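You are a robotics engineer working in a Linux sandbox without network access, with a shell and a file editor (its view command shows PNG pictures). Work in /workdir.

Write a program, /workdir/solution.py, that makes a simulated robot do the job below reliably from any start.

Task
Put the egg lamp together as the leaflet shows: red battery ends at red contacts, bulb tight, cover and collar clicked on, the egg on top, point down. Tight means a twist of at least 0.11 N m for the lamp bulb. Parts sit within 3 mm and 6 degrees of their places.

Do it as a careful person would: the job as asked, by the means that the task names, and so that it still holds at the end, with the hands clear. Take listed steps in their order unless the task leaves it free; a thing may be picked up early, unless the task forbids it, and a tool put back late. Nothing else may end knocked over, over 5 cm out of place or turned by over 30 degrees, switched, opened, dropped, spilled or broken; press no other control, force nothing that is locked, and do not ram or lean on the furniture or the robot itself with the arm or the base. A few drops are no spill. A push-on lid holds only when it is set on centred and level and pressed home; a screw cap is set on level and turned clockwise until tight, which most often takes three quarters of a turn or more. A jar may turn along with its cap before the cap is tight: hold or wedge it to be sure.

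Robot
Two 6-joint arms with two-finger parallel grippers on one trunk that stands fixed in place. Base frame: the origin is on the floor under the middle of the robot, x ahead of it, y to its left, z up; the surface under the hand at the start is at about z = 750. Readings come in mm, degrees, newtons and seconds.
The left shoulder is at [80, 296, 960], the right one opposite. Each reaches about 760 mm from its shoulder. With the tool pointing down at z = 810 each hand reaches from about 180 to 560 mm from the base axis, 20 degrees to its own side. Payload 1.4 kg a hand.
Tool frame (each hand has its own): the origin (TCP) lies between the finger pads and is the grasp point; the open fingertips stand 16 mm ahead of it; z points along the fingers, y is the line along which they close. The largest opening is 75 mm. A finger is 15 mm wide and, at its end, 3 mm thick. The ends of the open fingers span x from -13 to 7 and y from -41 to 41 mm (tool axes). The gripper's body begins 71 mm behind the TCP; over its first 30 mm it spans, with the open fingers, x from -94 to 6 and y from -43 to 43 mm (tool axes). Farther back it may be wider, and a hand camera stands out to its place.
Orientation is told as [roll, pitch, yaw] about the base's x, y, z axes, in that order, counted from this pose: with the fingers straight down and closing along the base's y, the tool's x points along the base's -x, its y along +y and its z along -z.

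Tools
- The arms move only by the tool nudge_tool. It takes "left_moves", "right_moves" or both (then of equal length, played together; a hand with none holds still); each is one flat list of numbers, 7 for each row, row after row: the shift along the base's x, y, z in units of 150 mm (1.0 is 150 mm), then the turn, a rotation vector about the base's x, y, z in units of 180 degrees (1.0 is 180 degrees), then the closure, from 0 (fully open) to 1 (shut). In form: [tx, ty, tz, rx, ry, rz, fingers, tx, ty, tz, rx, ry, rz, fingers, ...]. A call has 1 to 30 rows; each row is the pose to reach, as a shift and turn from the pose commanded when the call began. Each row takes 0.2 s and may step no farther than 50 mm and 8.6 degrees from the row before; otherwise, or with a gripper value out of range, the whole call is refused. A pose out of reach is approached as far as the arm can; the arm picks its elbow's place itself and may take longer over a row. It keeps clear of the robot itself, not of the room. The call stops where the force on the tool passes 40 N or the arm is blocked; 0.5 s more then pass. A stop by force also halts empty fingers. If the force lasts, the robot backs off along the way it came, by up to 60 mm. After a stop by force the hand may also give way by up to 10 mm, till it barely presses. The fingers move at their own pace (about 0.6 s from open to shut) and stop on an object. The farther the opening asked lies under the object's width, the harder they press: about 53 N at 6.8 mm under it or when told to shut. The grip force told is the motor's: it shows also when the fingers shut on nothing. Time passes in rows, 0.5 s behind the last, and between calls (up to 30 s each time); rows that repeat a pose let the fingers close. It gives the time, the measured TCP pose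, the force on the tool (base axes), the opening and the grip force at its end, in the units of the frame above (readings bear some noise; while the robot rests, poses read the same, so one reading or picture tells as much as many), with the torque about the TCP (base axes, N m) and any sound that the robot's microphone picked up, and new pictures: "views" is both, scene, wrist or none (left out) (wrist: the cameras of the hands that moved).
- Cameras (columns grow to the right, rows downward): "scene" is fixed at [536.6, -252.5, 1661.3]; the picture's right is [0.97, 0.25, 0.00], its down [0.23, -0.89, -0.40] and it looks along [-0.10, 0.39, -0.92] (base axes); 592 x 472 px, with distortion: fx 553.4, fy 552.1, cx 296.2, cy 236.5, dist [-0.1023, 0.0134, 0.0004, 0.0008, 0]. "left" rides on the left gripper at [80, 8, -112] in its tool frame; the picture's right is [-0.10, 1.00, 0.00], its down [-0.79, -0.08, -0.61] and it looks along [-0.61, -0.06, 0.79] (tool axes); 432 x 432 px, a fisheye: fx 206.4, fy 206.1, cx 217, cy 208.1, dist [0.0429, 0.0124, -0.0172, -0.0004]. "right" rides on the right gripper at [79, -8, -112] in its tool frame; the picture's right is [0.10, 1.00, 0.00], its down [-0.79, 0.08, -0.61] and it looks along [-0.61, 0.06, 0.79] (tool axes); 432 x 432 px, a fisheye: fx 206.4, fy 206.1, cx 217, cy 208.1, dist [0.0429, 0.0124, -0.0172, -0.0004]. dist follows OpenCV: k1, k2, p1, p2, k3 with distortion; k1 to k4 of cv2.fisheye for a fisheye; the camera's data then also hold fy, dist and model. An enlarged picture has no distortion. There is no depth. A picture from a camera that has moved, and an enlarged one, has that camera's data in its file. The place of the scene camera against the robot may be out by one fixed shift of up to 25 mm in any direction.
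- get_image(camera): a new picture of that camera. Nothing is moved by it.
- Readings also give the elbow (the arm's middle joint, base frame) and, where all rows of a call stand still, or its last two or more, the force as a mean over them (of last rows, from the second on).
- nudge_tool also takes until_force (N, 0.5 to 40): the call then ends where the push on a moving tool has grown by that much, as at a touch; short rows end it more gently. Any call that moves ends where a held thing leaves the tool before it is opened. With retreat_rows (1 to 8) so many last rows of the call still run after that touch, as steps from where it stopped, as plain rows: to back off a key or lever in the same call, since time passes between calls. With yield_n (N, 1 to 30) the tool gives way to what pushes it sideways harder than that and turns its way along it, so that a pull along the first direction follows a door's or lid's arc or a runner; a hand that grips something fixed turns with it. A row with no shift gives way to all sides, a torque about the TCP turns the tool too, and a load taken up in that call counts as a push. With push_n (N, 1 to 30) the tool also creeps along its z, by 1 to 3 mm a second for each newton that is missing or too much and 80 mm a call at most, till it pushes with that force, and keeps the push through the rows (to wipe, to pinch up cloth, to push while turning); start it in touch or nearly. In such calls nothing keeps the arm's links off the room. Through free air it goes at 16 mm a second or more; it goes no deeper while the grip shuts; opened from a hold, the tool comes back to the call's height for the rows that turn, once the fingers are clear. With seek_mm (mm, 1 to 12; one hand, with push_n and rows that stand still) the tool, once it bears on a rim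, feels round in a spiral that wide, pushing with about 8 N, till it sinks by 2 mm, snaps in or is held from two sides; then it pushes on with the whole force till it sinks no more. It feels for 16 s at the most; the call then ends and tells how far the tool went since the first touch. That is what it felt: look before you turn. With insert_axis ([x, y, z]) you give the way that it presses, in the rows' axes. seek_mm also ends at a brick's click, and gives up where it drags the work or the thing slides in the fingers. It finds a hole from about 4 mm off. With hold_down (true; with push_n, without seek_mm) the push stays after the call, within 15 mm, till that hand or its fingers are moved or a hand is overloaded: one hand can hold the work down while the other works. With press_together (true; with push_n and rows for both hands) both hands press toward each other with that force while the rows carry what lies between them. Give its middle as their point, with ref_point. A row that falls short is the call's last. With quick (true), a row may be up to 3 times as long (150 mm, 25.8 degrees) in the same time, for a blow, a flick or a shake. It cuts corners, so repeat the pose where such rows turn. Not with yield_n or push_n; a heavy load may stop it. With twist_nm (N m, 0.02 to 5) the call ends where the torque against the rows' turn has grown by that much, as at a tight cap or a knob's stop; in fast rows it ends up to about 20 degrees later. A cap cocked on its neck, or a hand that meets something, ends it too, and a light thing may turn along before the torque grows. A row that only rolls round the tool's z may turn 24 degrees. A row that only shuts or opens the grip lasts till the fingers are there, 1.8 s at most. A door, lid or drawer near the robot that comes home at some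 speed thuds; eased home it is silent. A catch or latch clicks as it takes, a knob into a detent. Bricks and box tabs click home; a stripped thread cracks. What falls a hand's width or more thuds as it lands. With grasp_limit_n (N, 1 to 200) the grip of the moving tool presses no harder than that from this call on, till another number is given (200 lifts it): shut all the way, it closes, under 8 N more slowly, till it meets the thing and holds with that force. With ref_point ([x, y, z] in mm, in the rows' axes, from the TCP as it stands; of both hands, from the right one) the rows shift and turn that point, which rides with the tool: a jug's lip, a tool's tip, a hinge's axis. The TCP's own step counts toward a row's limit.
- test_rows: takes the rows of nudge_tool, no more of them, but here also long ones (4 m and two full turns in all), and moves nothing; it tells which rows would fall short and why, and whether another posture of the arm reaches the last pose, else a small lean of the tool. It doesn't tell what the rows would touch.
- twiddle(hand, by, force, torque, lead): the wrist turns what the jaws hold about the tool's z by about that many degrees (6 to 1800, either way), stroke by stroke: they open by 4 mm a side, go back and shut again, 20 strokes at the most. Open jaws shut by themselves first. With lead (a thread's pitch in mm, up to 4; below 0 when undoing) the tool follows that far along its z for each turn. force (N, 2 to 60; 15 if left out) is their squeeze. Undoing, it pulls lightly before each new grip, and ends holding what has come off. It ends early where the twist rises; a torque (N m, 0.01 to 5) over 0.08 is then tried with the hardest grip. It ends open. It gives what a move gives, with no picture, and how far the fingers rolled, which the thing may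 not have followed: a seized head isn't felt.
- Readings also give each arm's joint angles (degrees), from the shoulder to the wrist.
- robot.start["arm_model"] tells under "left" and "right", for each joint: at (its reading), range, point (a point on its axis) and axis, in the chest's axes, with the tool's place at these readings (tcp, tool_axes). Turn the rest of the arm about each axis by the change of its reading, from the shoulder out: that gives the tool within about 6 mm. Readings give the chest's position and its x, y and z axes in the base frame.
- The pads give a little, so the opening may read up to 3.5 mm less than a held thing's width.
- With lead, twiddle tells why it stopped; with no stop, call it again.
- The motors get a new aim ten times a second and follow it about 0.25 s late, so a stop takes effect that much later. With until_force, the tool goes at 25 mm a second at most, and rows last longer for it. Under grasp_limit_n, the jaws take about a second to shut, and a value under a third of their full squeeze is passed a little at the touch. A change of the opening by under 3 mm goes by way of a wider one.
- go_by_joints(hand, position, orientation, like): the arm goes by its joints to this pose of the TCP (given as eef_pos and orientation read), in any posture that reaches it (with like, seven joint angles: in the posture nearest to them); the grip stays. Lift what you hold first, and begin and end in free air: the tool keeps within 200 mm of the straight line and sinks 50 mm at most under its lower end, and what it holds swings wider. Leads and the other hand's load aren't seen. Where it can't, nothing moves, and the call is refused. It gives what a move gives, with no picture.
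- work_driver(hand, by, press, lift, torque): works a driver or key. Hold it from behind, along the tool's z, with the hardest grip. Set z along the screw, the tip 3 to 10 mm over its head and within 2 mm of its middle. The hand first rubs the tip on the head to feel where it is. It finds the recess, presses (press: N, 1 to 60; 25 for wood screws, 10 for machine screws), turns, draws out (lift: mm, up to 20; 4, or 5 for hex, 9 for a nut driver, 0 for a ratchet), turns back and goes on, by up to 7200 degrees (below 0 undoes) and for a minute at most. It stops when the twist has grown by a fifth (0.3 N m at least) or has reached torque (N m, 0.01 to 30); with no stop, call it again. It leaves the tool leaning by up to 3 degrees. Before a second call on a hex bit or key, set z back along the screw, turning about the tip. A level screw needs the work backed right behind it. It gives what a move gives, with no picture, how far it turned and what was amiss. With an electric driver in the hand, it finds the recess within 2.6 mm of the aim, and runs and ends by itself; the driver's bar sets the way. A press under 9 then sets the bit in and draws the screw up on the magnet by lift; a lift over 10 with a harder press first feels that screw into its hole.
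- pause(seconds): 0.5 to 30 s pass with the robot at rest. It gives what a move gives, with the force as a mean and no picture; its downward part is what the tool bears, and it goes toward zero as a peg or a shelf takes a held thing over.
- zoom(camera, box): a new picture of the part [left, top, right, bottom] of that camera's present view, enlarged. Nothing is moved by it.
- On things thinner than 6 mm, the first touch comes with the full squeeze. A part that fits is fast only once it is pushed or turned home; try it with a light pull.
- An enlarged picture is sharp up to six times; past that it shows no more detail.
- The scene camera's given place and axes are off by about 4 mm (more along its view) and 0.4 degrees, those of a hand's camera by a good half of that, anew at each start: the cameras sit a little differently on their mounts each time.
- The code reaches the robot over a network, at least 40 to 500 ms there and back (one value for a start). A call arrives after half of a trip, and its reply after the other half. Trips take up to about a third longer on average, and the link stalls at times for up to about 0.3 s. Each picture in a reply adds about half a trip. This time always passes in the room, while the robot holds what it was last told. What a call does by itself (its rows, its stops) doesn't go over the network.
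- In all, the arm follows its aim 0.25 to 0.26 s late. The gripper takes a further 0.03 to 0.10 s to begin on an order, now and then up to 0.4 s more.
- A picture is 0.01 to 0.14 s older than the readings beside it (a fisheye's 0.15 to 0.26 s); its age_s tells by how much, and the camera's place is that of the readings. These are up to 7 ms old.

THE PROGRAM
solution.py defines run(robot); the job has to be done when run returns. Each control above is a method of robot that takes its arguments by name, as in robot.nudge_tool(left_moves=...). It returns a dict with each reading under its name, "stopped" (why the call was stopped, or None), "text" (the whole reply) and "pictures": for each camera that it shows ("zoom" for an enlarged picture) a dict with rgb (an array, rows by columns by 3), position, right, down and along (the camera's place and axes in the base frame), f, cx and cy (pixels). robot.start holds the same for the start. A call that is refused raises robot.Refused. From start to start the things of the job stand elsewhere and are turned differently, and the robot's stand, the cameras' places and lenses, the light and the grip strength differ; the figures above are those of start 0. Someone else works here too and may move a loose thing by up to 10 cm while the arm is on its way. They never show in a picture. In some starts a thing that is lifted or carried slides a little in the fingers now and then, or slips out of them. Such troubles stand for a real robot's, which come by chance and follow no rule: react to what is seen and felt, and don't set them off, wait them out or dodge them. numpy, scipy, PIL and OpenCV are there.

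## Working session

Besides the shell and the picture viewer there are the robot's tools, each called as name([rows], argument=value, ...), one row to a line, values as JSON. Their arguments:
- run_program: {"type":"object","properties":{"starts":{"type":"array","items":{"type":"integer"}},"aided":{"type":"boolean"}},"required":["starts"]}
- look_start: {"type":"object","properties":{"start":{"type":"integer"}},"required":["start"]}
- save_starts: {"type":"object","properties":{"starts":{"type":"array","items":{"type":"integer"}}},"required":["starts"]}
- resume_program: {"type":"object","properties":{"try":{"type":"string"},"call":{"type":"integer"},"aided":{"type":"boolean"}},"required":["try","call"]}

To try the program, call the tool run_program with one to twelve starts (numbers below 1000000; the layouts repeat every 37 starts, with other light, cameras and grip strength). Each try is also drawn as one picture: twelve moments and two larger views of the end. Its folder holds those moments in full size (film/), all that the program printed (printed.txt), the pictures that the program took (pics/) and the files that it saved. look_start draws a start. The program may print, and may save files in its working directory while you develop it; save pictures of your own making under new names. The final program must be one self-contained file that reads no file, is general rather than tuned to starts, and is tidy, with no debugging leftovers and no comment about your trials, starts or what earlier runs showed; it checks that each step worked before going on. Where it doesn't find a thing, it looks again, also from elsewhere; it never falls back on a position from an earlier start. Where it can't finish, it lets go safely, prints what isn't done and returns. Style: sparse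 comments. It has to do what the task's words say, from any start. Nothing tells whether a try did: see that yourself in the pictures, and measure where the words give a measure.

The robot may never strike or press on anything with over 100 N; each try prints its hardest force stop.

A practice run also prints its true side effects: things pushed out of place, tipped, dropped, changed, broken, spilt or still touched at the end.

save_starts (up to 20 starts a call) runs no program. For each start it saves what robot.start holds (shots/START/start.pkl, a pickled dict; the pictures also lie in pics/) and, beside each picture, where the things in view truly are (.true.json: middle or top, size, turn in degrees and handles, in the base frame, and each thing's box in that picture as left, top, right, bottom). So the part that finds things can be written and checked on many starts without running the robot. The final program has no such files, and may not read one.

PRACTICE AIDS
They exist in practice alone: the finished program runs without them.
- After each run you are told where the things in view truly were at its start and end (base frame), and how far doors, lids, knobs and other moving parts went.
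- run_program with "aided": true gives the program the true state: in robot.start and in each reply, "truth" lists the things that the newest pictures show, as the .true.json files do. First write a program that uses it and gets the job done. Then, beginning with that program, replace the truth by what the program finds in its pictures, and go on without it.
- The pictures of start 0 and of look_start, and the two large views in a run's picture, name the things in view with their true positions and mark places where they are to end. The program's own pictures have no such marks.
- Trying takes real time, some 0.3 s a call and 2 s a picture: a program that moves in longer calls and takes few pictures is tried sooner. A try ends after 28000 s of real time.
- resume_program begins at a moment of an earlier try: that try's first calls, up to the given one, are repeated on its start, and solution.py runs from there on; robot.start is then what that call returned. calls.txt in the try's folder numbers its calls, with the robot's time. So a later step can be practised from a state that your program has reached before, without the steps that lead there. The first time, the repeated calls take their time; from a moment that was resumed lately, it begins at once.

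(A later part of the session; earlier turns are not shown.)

```bash
cd /workdir; ls; wc -l src/*; cat mk.sh
```

```text
__pycache__
c1.py
chk.py
dev.py
ed.py
ev.sh
exp
g1.py
g10.py
g11.py
g2.py
g3.py
g4.py
g5.py
g6.py
g7.py
g8.py
g9.py
ins.py
k0.py
k1.py
lg.sh
mk.sh
mont.py
pics
py
replay.py
runs
shots
show.py
solution.py
src
st.py
start0
t1.py
t2.py
t3.py
t4.py
t5.py
t6.py
t7.py
t8.py
t9.py
tab.py
tmp
track.py
tune.py
  144 src/a_kin.py
   69 src/b_cam.py
  202 src/c_shape.py
  121 src/d_parts.py
  213 src/e_fit.py
  250 src/f_world.py
  202 src/g_see.py
  131 src/h_plan.py
  127 src/i_survey.py
  160 src/j_hands.py
   88 src/k_base.py
  210 src/l_job.py
 1917 total
#!/bin/sh
# mk.sh [exp] [statefile] -> solution.py with harness ; mk.sh final -> clean
cd /workdir
if [ "$1" = final ]; then cat src/*.py > solution.py; else cat src/*.py exp/harness.py ${1:+exp/$1.py} > solution.py; fi
[ -n "$2" ] && python3 -c "import base64,zlib;print('STATE=',base64.b64encode(zlib.compress(open('$2','rb').read())))" >> solution.py
python3 -m py_compile solution.py
```

```bash
cd /workdir; cat src/a_kin.py src/b_cam.py src/c_shape.py
```

```text
import math
from collections import namedtuple
from functools import lru_cache
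from itertools import product

import cv2
import numpy as np
from scipy import linalg, ndimage
from scipy.spatial import ConvexHull
from scipy.spatial.transform import Rotation

UP = np.array([0.0, 0.0, 1.0])
FINGERS_DOWN = np.diag([-1.0, 1.0, -1.0])


# ---------------------------------------------------------------- frames

def rot(vector):
    """Rotation matrix of a rotation vector in degrees."""
    return cv2.Rodrigues(np.radians(np.asarray(vector, float)))[0]


def rotvec(R):
    return Rotation.from_matrix(R).as_rotvec(degrees=True)


def rx(a):
    c, s = math.cos(math.radians(a)), math.sin(math.radians(a))
    return np.array([[1, 0, 0], [0, c, -s], [0, s, c]])


def ry(a):
    c, s = math.cos(math.radians(a)), math.sin(math.radians(a))
    return np.array([[c, 0, s], [0, 1, 0], [-s, 0, c]])


def rz(a):
    c, s = math.cos(math.radians(a)), math.sin(math.radians(a))
    return np.array([[c, -s, 0], [s, c, 0], [0, 0, 1]])


def pose(p=(0, 0, 0), R=None):
    T = np.eye(4)
    T[:3, 3] = p
    if R is not None:
        T[:3, :3] = R
    return T


def inv(T):
    return pose(-T[:3, :3].T @ T[:3, 3], T[:3, :3].T)


def apply(T, points):
    return np.asarray(points, float) @ T[:3, :3].T + T[:3, 3]


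def shifted(T, by):
    return pose(T[:3, 3] + by, T[:3, :3])


def unit(v):
    v = np.asarray(v, float)
    return v / (np.linalg.norm(v, axis=-1, keepdims=True) + 1e-12)


def norm(v):
    return float(np.linalg.norm(v))


def wrap(a, period=360.0):
    return (a + period / 2) % period - period / 2


def yaw_of(T):
    return math.degrees(math.atan2(T[1, 0], T[0, 0]))


def angle(a, b):
    return math.degrees(math.atan2(norm(np.cross(a, b)), float(np.dot(a, b))))


def swing(a, b):
    """The least rotation that takes direction a to direction b."""
    return rot(unit(np.cross(a, b)) * angle(a, b))


def between(A, B, t):
    turn = rotvec(B[:3, :3] @ A[:3, :3].T)
    return pose(A[:3, 3] + t * (B[:3, 3] - A[:3, 3]), rot(turn * t) @ A[:3, :3])


# ---------------------------------------------------------------- arm kinematics

SIDE = {"left": -1.0, "right": 1.0}
JOINT_MIN = np.array([-148.0, -88, 38, -88, 2, -118])  # a nearly straight elbow does not hold its pose
JOINT_MAX = np.array([173.0, 118, 175, 88, 178, 118])
UPPER_ARM = 264.0
FOREARM = np.array([245.0, 0, 60])
WRIST_DROP = 74.0
HAND = np.array([-44.0, 0, -166.3])


def shoulder(hand):
    return np.array([60.0, -300.0 * SIDE[hand], 960.0])


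def chain(hand, q):
    """Points and axes of the six joints, and the tool's pose."""
    s = SIDE[hand]
    p0 = shoulder(hand)
    R0 = rz(s * q[0])
    p1 = p0 + 20 * R0[:, 0]
    p2 = p1 + UPPER_ARM * (R0 @ ry(q[1]))[:, 2]
    p3 = p2 + R0 @ ry(q[1] + q[2] - 90) @ FOREARM
    R3 = R0 @ ry(q[1] + q[2] + q[3] - 180)
    p4 = p3 - WRIST_DROP * R3[:, 2]
    R5 = R3 @ rx(-s * (q[4] - 90)) @ rz(-s * q[5])
    axes = [s * UP, R0[:, 1], R0[:, 1], R0[:, 1], -s * R3[:, 0], -s * R5[:, 2]]
    return np.array([p0, p1, p2, p3, p4, p4]), np.array(axes), pose(p4 + R5 @ HAND, R5 @ FINGERS_DOWN)


def forward(hand, q):
    return chain(hand, q)[2]


def inverse(hand, T):
    """Elbow-up joint angles for a tool pose; beyond the arm's length the elbow is straight."""
    s = SIDE[hand]
    R5 = T[:3, :3] @ FINGERS_DOWN
    w = T[:3, 3] - R5 @ HAND - shoulder(hand)
    a0 = math.degrees(math.atan2(w[1], w[0]))
    M = rz(-a0) @ R5
    pitch = math.atan2(M[0, 2], M[2, 2])
    a4 = math.degrees(math.asin(max(-1.0, min(1.0, -M[1, 2]))))
    a5 = math.degrees(math.atan2(M[1, 0], M[1, 1]))
    r = math.hypot(w[0], w[1]) - 20 + WRIST_DROP * math.sin(pitch)
    z = w[2] + WRIST_DROP * math.cos(pitch)
    fore = norm(FOREARM)
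    c = max(-1.0, min(1.0, (r * r + z * z - UPPER_ARM ** 2 - fore ** 2) / (2 * UPPER_ARM * fore)))
    bend = math.acos(c)
    q1 = math.degrees(math.atan2(r, z) - math.atan2(fore * math.sin(bend), UPPER_ARM + fore * c))
    q2 = math.degrees(bend + math.atan2(FOREARM[2], FOREARM[0]))
    return np.array([s * a0, q1, q2, math.degrees(pitch) + 180 - q1 - q2, 90 - s * a4, -s * a5])


# ---------------------------------------------------------------- cameras

class View:
    """A picture with its lens model and the camera's pose T."""

    def __init__(self, picture):
        self.rgb = np.asarray(picture["rgb"], np.uint8)
        axes = np.array([picture["right"], picture["down"], picture["along"]], float).T
        u, _, vt = np.linalg.svd(axes)
        self.T = self.given = pose(picture["position"], u @ vt)
        self.f = np.array([picture["f"], picture.get("fy") or picture["f"]], float)
        self.c = np.array([picture["cx"], picture["cy"]], float)
        self.dist = None if picture.get("dist") is None else [float(k) for k in picture["dist"]]
        self.fisheye = picture.get("model") == "fisheye"
        self.size = np.array(self.rgb.shape[1::-1])
        self.screens, self.maps = [], {}

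    def distort(self, a, b):
        if self.dist is None:
            return a, b
        k1, k2, p1, p2, k3 = self.dist
        r2 = a * a + b * b
        g = 1 + r2 * (k1 + r2 * (k2 + r2 * k3))
        return a * g + 2 * p1 * a * b + p2 * (r2 + 2 * a * a), b * g + p1 * (r2 + 2 * b * b) + 2 * p2 * a * b

    def stretch(self, theta):
        k, t = self.dist, theta * theta
        return 1 + t * (k[0] + t * (k[1] + t * (k[2] + t * k[3])))

    def project(self, points):
        back = inv(self.T).astype(points.dtype)
        x, y, z = back[:3, :3] @ points.reshape(-1, 3).T + back[:3, 3:]
        if self.fisheye:
            r = np.sqrt(x * x + y * y) + 1e-6
            theta = np.minimum(np.arctan2(r, z), 1.45)
            gain = theta * self.stretch(theta) / r
            x, y = x * gain, y * gain
        else:
            z = np.maximum(z, 1.0)
            x, y = self.distort(np.clip(x / z, -3, 3), np.clip(y / z, -3, 3))
        (fx, fy), (cx, cy) = self.f.tolist(), self.c.tolist()
        return np.stack([x * fx + cx, y * fy + cy], -1).reshape(points.shape[:-1] + (2,))

    def rays(self, pixels):
        seen = (np.asarray(pixels, float) - self.c) / self.f
        if self.fisheye:
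            r = np.linalg.norm(seen, axis=-1, keepdims=True) + 1e-9
            theta = np.minimum(r, 1.4)
            for _ in range(6):
                theta = np.minimum(r / self.stretch(theta), 1.4)
            d = np.concatenate([seen / r * np.sin(theta), np.cos(theta)], -1)
        else:
            x = seen
            for _ in range(6):
                x = x + seen - np.stack(self.distort(x[..., 0], x[..., 1]), -1)
            d = unit(np.concatenate([x, np.ones_like(x[..., :1])], -1))
        return d @ self.T[:3, :3].T

    def scale(self, point):
        """Pixels per mm at a point."""
        return self.f[0] / norm(point - self.T[:3, 3])

    def inside(self, pixels, margin=2):
        ok = ((pixels >= margin) & (pixels <= self.size - 1 - margin)).all(-1)
        if self.fisheye:
            ok &= np.linalg.norm((pixels - self.c) / self.f, axis=-1) < 1.08
        return ok


# ---------------------------------------------------------------- solids and their outlines

def circle(r, z, step):
    a = np.linspace(0, 2 * np.pi, max(8, int(2 * np.pi * r / step)), endpoint=False)
    c, s = np.cos(a), np.sin(a)
    return np.c_[r * c, r * s, z + 0 * a], np.c_[-s, c, 0 * a]


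def segment(a, b, step):
    a, b = np.asarray(a, float), np.asarray(b, float)
    n = max(1, int(norm(b - a) / step))
    return a + (b - a) * ((np.arange(n) + 0.5) / n)[:, None], np.tile(unit(b - a), (n, 1))


def around(corners, pitch):
    sides = zip(corners, np.roll(corners, -1, 0))
    return np.concatenate([np.linspace(a, b, 1 + int(norm(b - a) / pitch), endpoint=False) for a, b in sides])


class Block:
    """A box whose edges are rounded by `bevel`."""

    def __init__(self, low, high, bevel=0.0, drawn=True):
        self.middle = (np.array(low) + np.array(high)) / 2.0
        self.half = abs(np.array(high) - np.array(low)) / 2.0
        self.bevel, self.drawn = bevel, drawn

    def skin(self):
        ticks = [np.linspace(-1, 1, 2 + int(h / 7)) for h in self.half]
        P = np.stack(np.meshgrid(*ticks), -1).reshape(-1, 3)
        return self.middle + self.half * P[abs(P).max(1) == 1]

    def distance(self, P):
        d = abs(P - self.middle) - self.half
        return np.linalg.norm(np.maximum(d, 0), axis=-1) + np.minimum(d.max(-1), 0)

    def hides(self, P, eye, margin):
        d = eye - P + 1e-9
        half = self.half + margin - (self.bevel if margin < 0 else 0)
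        a, b = (self.middle - half - P) / d, (self.middle + half - P) / d
        near, far = np.minimum(a, b).max(-1), np.maximum(a, b).min(-1)
        return (near < far) & (far > 0) & (near < 1)

    def edges(self, eye, step):
        if not self.drawn:
            return
        e = eye - self.middle
        for k in range(3):
            i, j = (k + 1) % 3, (k + 2) % 3
            for si, sj in ((1, 1), (1, -1), (-1, 1), (-1, -1)):
                faces = int(si * e[i] > self.half[i]) + int(sj * e[j] > self.half[j])
                if faces == 0 or (faces == 2 and self.bevel > 1.2):
                    continue
                out, along = np.zeros(3), np.zeros(3)
                out[i], out[j], along[k] = si, sj, self.half[k] - self.bevel
                core = out * (self.half - self.bevel)
                n = unit(np.cross(along, e - core)) if faces == 1 else unit(out)
                p = self.middle + core + self.bevel * n * np.sign(n @ out)
                if along[k] > 2.5:
                    yield segment(p - along, p + along, step)


class Hull:
    """A convex solid between two polygons, whose edges are not drawn."""

    def __init__(self, one_end, other_end, pitch):
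        planes = np.unique(ConvexHull(one_end + other_end).equations.round(4), axis=0)
        self.ends, self.pitch = np.array([one_end, other_end], float), pitch
        self.normals, self.offsets = planes[:, :3], planes[:, 3]

    def skin(self):
        slices = np.linspace(*self.ends, 2 + int(norm(self.ends[1, 0] - self.ends[0, 0]) / self.pitch))
        return np.concatenate([around(corners, self.pitch) for corners in slices])

    def distance(self, P):
        return (P @ self.normals.T + self.offsets).max(-1)

    def hides(self, P, eye, margin):
        rate = (eye - P) @ self.normals.T + 1e-9
        t = (margin - P @ self.normals.T - self.offsets) / rate
        return np.where(rate < 0, t, 0).max(-1) < np.where(rate > 0, t, 1).min(-1)

    def edges(self, eye, step):
        return ()


class Turned:
    """A solid of revolution about z, from a closed (r, z) outline, with circles drawn at `rings`."""

    CELL = 0.25

    def __init__(self, outline, rings=(), at=(0, 0, 0), drawn=True):
        self.outline = np.array(outline, float)
        self.rings, self.at, self.drawn = rings, np.array(at, float), drawn
        self.low = np.array([0.0, self.outline[:, 1].min() - 6])
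        self.high = self.outline.max(0) + 6
        filled = np.zeros(((self.high - self.low) / self.CELL + 2).astype(int)[::-1], np.uint8)
        cv2.fillPoly(filled, [np.round((self.outline - self.low) / self.CELL).astype(np.int32)], 1)
        outside, inside = ndimage.distance_transform_edt(1 - filled), ndimage.distance_transform_edt(filled)
        self.field = (outside - np.maximum(inside - 1, 0)) * self.CELL
        self.span = math.hypot(2 * self.high[0] - 12, self.high[1] - self.low[1] - 12)

    def skin(self):
        profile = around(self.outline, 10)
        return np.concatenate([circle(r, z, 8)[0] for r, z in profile[::1 + len(profile) // 40]]) + self.at

    def distance(self, P):
        P = P - self.at
        rz_ = np.stack([np.hypot(P[..., 0], P[..., 1]), P[..., 2]], -1)
        near = np.clip(rz_, self.low, self.high)
        i = np.round((near - self.low) / self.CELL).astype(int)
        return self.field[i[..., 1], i[..., 0]] + np.linalg.norm(rz_ - near, axis=-1)

    def hides(self, P, eye, margin):
        d = unit(eye - P)
        centre = self.at + UP * (self.low[1] + self.high[1]) / 2
        t = ((centre - P) * d).sum(-1)
        close = np.linalg.norm(P + d * np.maximum(t, 0)[:, None] - centre, axis=-1) < self.span / 2 + 3
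        steps = np.maximum(t[close, None] + np.arange(-self.span / 2, self.span / 2, 1.5), 1.0)
        hidden = np.zeros(len(P), bool)
        hidden[close] = (self.distance(P[close, None] + d[close, None] * steps[..., None]) < margin).any(1)
        return hidden

    def silhouette(self, eye, step):
        """Outline of the convex hull: the points where planes through the eye touch it."""
        e = eye - self.at
        look = unit(UP * self.outline[:, 1].mean() - e)
        a = unit(np.cross(look, [0.01, 0.02, 1.0]))
        b = np.cross(look, a)
        turn = np.linspace(0, 2 * np.pi, 120, endpoint=False)
        ring = np.c_[np.cos(turn), np.sin(turn), 0 * turn]
        P = (self.outline[:, 0, None, None] * ring + self.outline[:, 1, None, None] * UP).reshape(-1, 3)
        flat = np.c_[(P - e) @ a, (P - e) @ b] / ((P - e) @ look)[:, None] * norm(e)
        hull = cv2.convexHull(flat.astype(np.float32), returnPoints=False)[:, 0]
        hull = np.r_[hull, hull[0]]
        way = np.r_[0, np.cumsum(np.linalg.norm(np.diff(flat[hull], axis=0), axis=1))]
        at = np.linspace(0, way[-1], max(8, int(way[-1] / step)), endpoint=False)

        def along(values, s):
            return np.stack([np.interp(s % way[-1], way, v) for v in values[hull].T], -1)

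        tangent = along(flat, at + 0.7) - along(flat, at - 0.7)
        return along(P, at) + self.at, unit(tangent @ np.array([a, b]))

    def edges(self, eye, step):
        if not self.drawn:
            return
        rim = self.silhouette(eye, step)
        yield rim
        for r, z in self.rings:
            P, tangent = circle(r, z, step)
            P = P + self.at
            apart = np.linalg.norm(unit(P - eye)[:, None] - unit(rim[0] - eye), axis=-1).min(1)
            own = apart * norm(eye - self.at) > 0.55 * step
            yield P[own], tangent[own]


class Shape:
    """Solids and printed lines that move as one; `paints` are colours with points that show them."""

    def __init__(self, solids, lines=(), step=2.0, paints=()):
        self.solids, self.lines, self.step, self.paints = solids, lines, step, paints
        self.skin = np.concatenate([s.skin() for s in solids] or lines)
        self.bounds = Block(self.skin.min(0), self.skin.max(0))

    def distance(self, P):
        return np.min([s.distance(P) for s in self.solids], axis=0)

    def hides(self, P, eye, margin=-0.3):
        hidden = np.zeros(len(P), bool)
        for s in self.solids:
            hidden[~hidden] = s.hides(P[~hidden], eye, margin)
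        return hidden

    def edges(self, eye, coarser=1.0):
        """Points and tangents of the edges that show from `eye`, in the shape's frame."""
        step = self.step * coarser
        runs = [run for s in self.solids for run in s.edges(eye, step)]
        runs += [segment(a, b, step / 2) for a, b in self.lines]
        P, tangent = np.concatenate([r[0] for r in runs]), np.concatenate([r[1] for r in runs])
        shown = ~self.hides(P, eye)
        return P[shown], tangent[shown]


class Assembly:
    """Shapes, each with its pose, that are seen as one."""

    def __init__(self, members):
        self.members, self.paints = members, members[0][0].paints

    def edges(self, eye, coarser=1.0):
        runs = []
        for shape, T in self.members:
            P, tangent = shape.edges(apply(inv(T), eye), coarser)
            run = np.c_[apply(T, P), tangent @ T[:3, :3].T]
            for other, place in self.members:
                if place is not T:
                    run = run[~other.hides(apply(inv(place), run[:, :3]), apply(inv(place), eye))]
            runs.append(run)
        return np.hsplit(np.concatenate(runs), 2)
```

```bash
cd /workdir; cat src/d_parts.py src/f_world.py
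```

```text
# ---------------------------------------------------------------- the things' shapes, in mm

TABLE = 750.0
BOARD_TOP = 8.0
EGG_RING = np.array([80.0, -100, 0])
EGG_LYING = 76
PLATE = 28.0
SOCKET = np.array([42.0, 0, 0])
BOSS_TOP = 47.0
BAY_X, BAY_Y = -42.0, 22.0


def ring(r, z):
    return circle(r, z, r)[0]


def base_shape():
    solids = [Block((-85, -57.5, 3), (85, 57.5, PLATE), 3.0),
              Turned([(7.5, PLATE), (23.5, PLATE), (23.5, 44), (21.5, BOSS_TOP), (9.4, BOSS_TOP), (7.5, 44)],
                     [(21.5, BOSS_TOP), (9.4, BOSS_TOP)], SOCKET)]
    lines = []
    for bay in (1, -1):
        y = bay * BAY_Y
        minus, plus = np.array([BAY_X + bay * 8.2, y + 4.2, PLATE]), np.array([BAY_X - bay * 7.9, y, PLATE])
        for end in (1, -1):
            solids.append(Block((BAY_X + end * 27, y - 7, PLATE), (BAY_X + end * 28.7, y + 7, 49.2), drawn=end != bay))
            x = BAY_X + end * 17
            solids.append(Block((x - 1.4, y - 13.7, PLATE), (x + 1.4, y + 13.7, PLATE + 1.8)))
            lines.append([minus + (-5, end * 2.65, 0), minus + (5, end * 2.65, 0)])
            lines.append([minus + (end * 5.3, -2, 0), minus + (end * 5.3, 2, 0)])
            for side in (1, -1):
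                solids.append(Block((x - 1.4, y + side * 13.7, PLATE), (x + 1.4, y + side * 16.4, 44)))
                lines.append([plus + (side * 2, 1.07 + end * 1.4, 0), plus + (side * 5.5, 1.07 + end * 1.4, 0)])
                lines.append([plus + (end * 1.4, side * 2, 0), plus + (end * 1.4, side * 5.5, 0)])
    return Shape(solids, lines, 3.0, [("teal", [(x, y, PLATE) for x in (-76, 0, 76) for y in (-49, 49)])])


def board_shape():
    solids = [Block((-125, -155, 0), (125, 155, BOARD_TOP), 0.6), Block((-125, 147.4, BOARD_TOP), (125, 155, 30), 0.6),
              Turned([(7, 8), (10.5, 8), (10.5, 20), (7, 20)], [(10.5, 20), (7, 20)], (5, -110, 0)),
              Turned([(14, 8), (20.5, 8), (20.5, 21), (17.5, 21), (14, 17)], [(20.5, 21), (17.5, 21)], EGG_RING)]
    for x in (-97, -63):
        for y in (-133.2, -102.8, -73.2, -42.8):
            solids.append(Block((x - 1.6, y - 1.2, BOARD_TOP), (x + 1.6, y + 1.2, 24), drawn=False))
    return Shape(solids, step=4.0, paints=[("wood", [(x, y, BOARD_TOP) for x in (-110, -37, 37, 110) for y in (-140, -70, 0, 70, 135)])])


def scale_shape():
    lines = [[(s * 85, -90, 16), (s * 85, 90, 16)] for s in (1, -1)] + [[(-65, s * 110, 16), (65, s * 110, 16)] for s in (1, -1)]
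    return Shape([Block((-85, -110, 0), (85, 110, 16), drawn=False)], lines, 8.0, [("plain", ring(70, 18))])


def egg_shape():
    t = np.linspace(0, np.pi, 33)
    return Shape([Turned(np.c_[22.7 * np.sin(t) * (1 + 0.105 * np.cos(t)), 31 * np.cos(t)])], paints=[("plain", ring(15, 3))])


def turns(step, period=360, lean=0, height=0.0):
    """A way to rest, as (rotation, height of the middle) for every heading."""
    return [(rz(a) @ ry(lean), height) for a in np.arange(0, period, step)]


def upright(height, lean=0):
    return turns(360, 360, lean, height)


Kind = namedtuple("Kind", "shape rests step lean", defaults=(5.0, 5.0))
KINDS = {
    "board": Kind(board_shape(), [turns(5)], 10.0, 0.02),
    "base": Kind(base_shape(), [turns(8)], 6.0, 0.02),
    "scale": Kind(scale_shape(), [turns(7.5, 180)], 8.0, 0.02),
    "battery": Kind(Shape([Turned([(0, -25), (12.3, -25), (13, -24.1), (13, 22.8), (0, 22.8)], [(12.3, -25), (13, 8), (13, 22.8)]),
                           Turned([(0, 22.8), (3, 22.8), (3, 25), (0, 25)], drawn=False)],
                          paints=[("red", ring(9, 19)), ("plain", ring(6, -13))]),
                    [turns(20, lean=90, height=15), upright(25) + upright(25, 180)], 4.0, 1.0),
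    "cover": Kind(Shape([Block((-33.4, -43.5, -26), (33.4, 43.5, 7.3), 1.0), Block((-6, -21.5, 6), (6, 21.5, 26), 2.0)],
                        paints=[("plain", ring(28, 7))]),
                  [turns(15, 180, height=26)]),
    "collar": Kind(Shape([Turned([(28, -11), (28, 11), (18.1, 11), (12.5, 5), (12.5, 1), (24.3, 1), (24.3, -11)],
                                 [(28, 11), (18.1, 11), (12.5, 5)])], paints=[("red", ring(23, 10))]),
                   [upright(11)]),
    "lens": Kind(Shape([Turned([(23.5, -11), (23.5, 11), (18.2, 11), (18.2, 0.5), (0, 0.5), (0, -11)],
                               [(23.5, 11), (18.2, 11), (18.2, 0.5)])], paints=[("brass", ring(21, 10))]),
                 [upright(11)], 4.0),
    "chimney": Kind(Shape([Turned([(27, -39), (27, 39), (25.5, 39), (24.3, 35), (24.3, 28), (19, 28), (19, 25), (24.5, 25), (24.5, -39)],
                                  [(27, 39), (19, 28)])]),
                    [upright(39), turns(15, lean=90, height=27)]),
    "egg": Kind(egg_shape(), [upright(31), turns(30, lean=EGG_LYING, height=22)]),
    "bulb": Kind(Shape([Turned([(0, -26.5), (5.6, -26.5), (6.5, -25), (6.5, -8.5), (0, -8.5)]),
                        Turned([(0, -8.5), (7.6, -8.5), (15, 1.5), (15, 16.5), (11, 23.5), (0, 26.5)])],
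                       step=1.5, paints=[("plain", ring(8, 13))]),
                 [upright(26.5), turns(20, lean=80, height=14.5), turns(30, lean=122, height=21) + turns(45, lean=157, height=26)],
                 4.0, 1.5),
}

TRUNK = Block((-200, -480, 600), (172, 480, 845))
FINGER = [(16, -7, 3.0), (-10.8, -28, 7.8), (-47, -66, 22.9), (-71, -90, 23.5)]


@lru_cache(None)
def hand_shape(width, whole=False):
    """The gripper in the tool's frame; the whole hand also has its motor and camera, with room to spare."""
    solids = [Block((-94, -50, -120), (8, 50, -66))]
    for s in (1, -1):
        slices = [[(x, s * (width / 2 + y), z) for x, y in ((6, 0), (6, thick), (back / 2, 0.8 * thick), (back, 0.4 * thick), (back, 0))]
                  for z, back, thick in FINGER]
        solids += map(Hull, slices, slices[1:], (3, 9, 14))
    if whole:
        solids += [Block((-98, -54, -200), (10, 54, -62)), Block((10, -20, -145), (57, 20, -105)), Block((57, -34, -152), (116, 34, -93))]
    return Shape(solids)


def finger_edges(width):
    w, lines = width / 2, []
    for s in (1, -1):
        lines += [[(6, s * (w + 3.1), 15), (6, s * (w + 7.8), -10.8)], [(6, s * (w + 7.8), -10.8), (6, s * (w + 22.9), -47)],
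                  [(5, s * w, 16), (-7, s * w, 16)], [(-7, s * w, 16), (-18, s * w, 0)]]
        lines += [[(6, s * (w + 0.2), 16), (6, s * (w + 2.3), 16)]] * 3
    return Shape([], lines)


# ---------------------------------------------------------------- what is believed about things, cameras and arms

class Trouble(Exception):
    """A step went wrong in a way that another attempt may mend."""

    lost = []


class Lost(Trouble):
    def __init__(self, thing):
        super().__init__("the %s is not to be found" % thing.name)
        self.lost = [thing]


def carry(point, pivot):
    """How a small shift and turn about `pivot` move a pose at `point`."""
    A = np.eye(6)
    A[:3, 3:] = np.cross(np.eye(3), point - pivot).T * math.pi / 180
    return A


class Belief:
    """One Kalman filter over the things' poses and the errors of the arms and the scene camera."""

    FIT_ERROR = spread(0.25, 0.2)

    def __init__(self):
        self.slots, self.P = {}, np.zeros((0, 0))

    def blend(self, slot, share, doubt):
        """Keep a share of what is known about a slot and add new doubt."""
        self.P[slot] *= share
        self.P[:, slot] *= share
        self.P[slot, slot] += doubt

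    def reset(self, member, doubt):
        if member not in self.slots:
            self.slots[member] = slice(len(self.P), len(self.P) + len(doubt))
            self.P = linalg.block_diag(self.P, doubt)
        self.blend(self.slots[member], 0.0, doubt)

    def relative(self, thing, eye):
        """How the state bears on the thing's pose as that eye sees it, and how unsure that pose is."""
        J = np.zeros((6, len(self.P)))
        J[:, self.slots[thing]] = np.eye(6)
        J[:, self.slots[eye]] = -eye.lever(thing.T[:3, 3])
        return J, J @ self.P @ J.T + self.FIT_ERROR

    def update(self, thing, eye, fit):
        J, doubt = self.relative(thing, eye)
        K = np.linalg.solve(doubt, J @ self.P).T
        self.P -= K @ (doubt - np.linalg.inv(np.linalg.inv(doubt) + fit.information)) @ K.T
        self.P = (self.P + self.P.T) / 2
        seen = inv(eye.camera()) @ fit.T
        for _ in range(3 if norm(difference(fit.T, thing.T)) > 5 else 1):
            step = K @ difference(eye.camera() @ seen, thing.T)
            for member, slot in self.slots.items():
                member.absorb(step[slot])


class Thing:
    def __init__(self, name):
        self.name, self.kind, self.shape = name, KINDS[name], KINDS[name].shape
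        self.T = self.taken_from = None

    def absorb(self, step):
        if self.T is not None:
            self.T = stepped(self.T, step)

    def doubt(self, shift, turn):
        lean = min(self.kind.lean, turn)
        return spread((shift, shift, min(shift, 3 * self.kind.lean)), (lean, lean, turn))

    def skin(self):
        return apply(self.T, self.shape.skin)


class Eye:
    """A camera whose pictures are given the pose that it is believed to have."""

    def __init__(self, robot, name):
        self.robot, self.name = robot, name
        self.lens = View(robot.start["pictures"][name])

    def snap(self):
        return self.place(View(self.robot.get_image(camera=self.name)["pictures"][self.name]))

    def zoom(self, points):
        self.lens.T = self.camera()
        u = np.clip(self.lens.project(points), 0, self.lens.size)
        half = int(np.clip(np.ptp(u, axis=0).max() / 2 + 12, 38, 135))
        x, y = np.clip((u.min(0) + u.max(0)) / 2, half, self.lens.size - half).astype(int).tolist()
        reply = self.robot.zoom(camera=self.name, box=[x - half, y - half, x + half, y + half])
        return self.place(View(reply["pictures"]["zoom"]))


class SceneCamera(Eye):
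    def __init__(self, robot):
        super().__init__(robot, "scene")
        self.T = self.lens.T

    def camera(self):
        return self.T

    def absorb(self, step):
        self.T = stepped(self.T, step)

    def lever(self, point):
        return carry(point, self.T[:3, 3])

    def place(self, view):
        view.T = self.T
        return view


class Arm(Eye):
    """An arm driven by true tool poses; `errors` holds its joint offsets, its shift and its present play."""

    PLAY = spread(1.2, 0.25)
    UNKNOWN = linalg.block_diag(np.diag(np.array([2.0, 4, 5, 5, 3, 4, 25, 25, 25]) ** 2), PLAY)

    def __init__(self, robot, name):
        super().__init__(robot, name)
        self.errors = np.zeros(15)
        self.load, self.grip, self.grasp, self.opening = None, None, None, 75.0
        self.heard = ""
        self.note(robot.start)
        self.command = self.reading
        self.given_mount = inv(self.reading) @ self.lens.T
        self.mount = self.given_mount
        self.last_seen_from = self.T

    def note(self, reply):
        R = Rotation.from_euler("xyz", reply[self.name + "_orientation"], degrees=True).as_matrix()
        self.reading = pose(reply[self.name + "_eef_pos"], R @ FINGERS_DOWN)
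        self.width = reply[self.name + "_width"]
        self.heard += reply["text"].partition("heard:")[2].partition("\n")[0]
        return reply

    def true(self, reading):
        T = forward(self.name, inverse(self.name, reading) + self.errors[:6])
        return stepped(shifted(T, self.errors[6:9]), self.errors[9:])

    def joints_for(self, T):
        return inverse(self.name, shifted(stepped(T, -self.errors[9:]), -self.errors[6:9])) - self.errors[:6]

    def room(self, T):
        """About the degrees left to the nearest joint limit, or the mm left to the robot's body."""
        q = self.joints_for(T)
        body = TRUNK.distance(apply(T, hand_shape(45, True).skin[::5]) - self.errors[6:9]).min() if T[0, 3] < 370 else 99
        return min(((q - JOINT_MIN) * (1, 1, 2, 1, 1, 1)).min(), (JOINT_MAX - q).min(), body)

    @property
    def T(self):
        return self.true(self.reading)

    @property
    def aim(self):
        return self.true(self.command)

    def camera(self):
        return self.T @ self.mount

    def absorb(self, step):
        self.errors += step

    def lever(self, point):
        points, axes, T = chain(self.name, inverse(self.name, self.reading) + self.errors[:6])
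        point = point - self.errors[6:9]
        joints = np.c_[np.cross(axes, point - points) * math.pi / 180, axes].T
        return np.c_[joints, np.eye(6)[:, :3], carry(point, T[:3, 3])]

    def place(self, view):
        self.reading = view.given @ inv(self.given_mount)
        view.T = self.camera()
        view.screens = [(hand_shape(round(self.width)), self.T)]
        if self.load:
            self.load.T = self.T @ self.grasp
        return view

    def reading_for(self, q):
        return forward(self.name, np.clip(q, JOINT_MIN - (2, 2, 8, 2, 2, 2), JOINT_MAX + 2))

    def play(self, readings, rest=0, may_stop=False, **options):
        """Send poses, as the motors are to read them, then `rest` rows that stand still."""
        todo = list(readings) + readings[-1:] * rest
        while todo:
            now, todo = todo[:30], todo[30:]
            rows = [np.r_[difference(T, self.command) / np.repeat([150, 180], 3), 1 - self.opening / 75] for T in now]
            try:
                reply = self.note(self.robot.nudge_tool(**{self.name + "_moves": np.ravel(rows).tolist()}, **options))
            except self.robot.Refused as refusal:
                raise Trouble(str(refusal))
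            short = "out of reach" in reply["text"]
            self.command = self.reading if reply["stopped"] or short else now[-1]
            if short:
                raise Trouble("the %s arm falls short" % self.name)
            if reply["stopped"] and not may_stop:
                raise Trouble(reply["stopped"])
            if reply["stopped"]:
                break
        return reply

    def slide(self, *way, step=8.0, **options):
        """Move the tool along straight lines, `step` mm to a row."""
        poses = [self.aim]
        for B in way:
            A = poses[-1]
            d = difference(B, A)
            n = 1 + int(max(norm(d[:3]) / step, norm(d[3:]) / min(0.6 * step, 7)))
            poses += [between(A, B, (i + 1) / n) for i in range(n)]
        return self.play([self.reading_for(self.joints_for(T)) for T in poses[1:]], **options)

    def swing(self, A, B, step):
        """Readings along the straight way in joint space between two tool poses, eased at both ends."""
        a, b = self.joints_for(A), self.joints_for(B)
        probes = [forward(self.name, q) for q in np.linspace(a, b, 7)]
        d = np.array([difference(Q, P) for P, Q in zip(probes, probes[1:])]) * 6
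        n = max(np.linalg.norm(d[:, :3], axis=1).max() / step, np.linalg.norm(d[:, 3:], axis=1).max() / min(0.5 * step, 7.5))
        pace = np.convolve(np.ones(1 + int(n)), np.ones(1 if n < 0.3 else 3))
        return [self.reading_for(a + t * (b - a)) for t in np.cumsum(pace) / pace.sum()]

    def realign(self):
        """After a stop the commanded pose is not known well: in free air, set it anew."""
        angles = Rotation.from_matrix(self.reading[:3, :3] @ FINGERS_DOWN).as_euler("xyz", degrees=True)
        self.command = self.reading
        try:
            self.note(self.robot.go_by_joints(hand=self.name, position=self.command[:3, 3].tolist(), orientation=angles.tolist(),
                                              like=np.insert(inverse(self.name, self.command), 2, 0).tolist()))
        except self.robot.Refused:
            pass

    def relax(self):
        """Take the strain out of the arm by aiming at where it is."""
        strain = norm(difference(self.command, self.reading))
        if strain > 2:
            self.play([between(self.command, self.reading, t) for t in np.linspace(0, 1, 4 + int(strain / 8))[1:]], 1)

    def holding(self):
        return max(0.8, self.grip.width - 6) < self.width

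    def open(self, width):
        self.load, self.opening = None, min(width, 75.0)
        self.play([self.command], 2)

    def close(self, force):
        self.opening = 0.0
        self.play([self.command], 3, grasp_limit_n=force)
```

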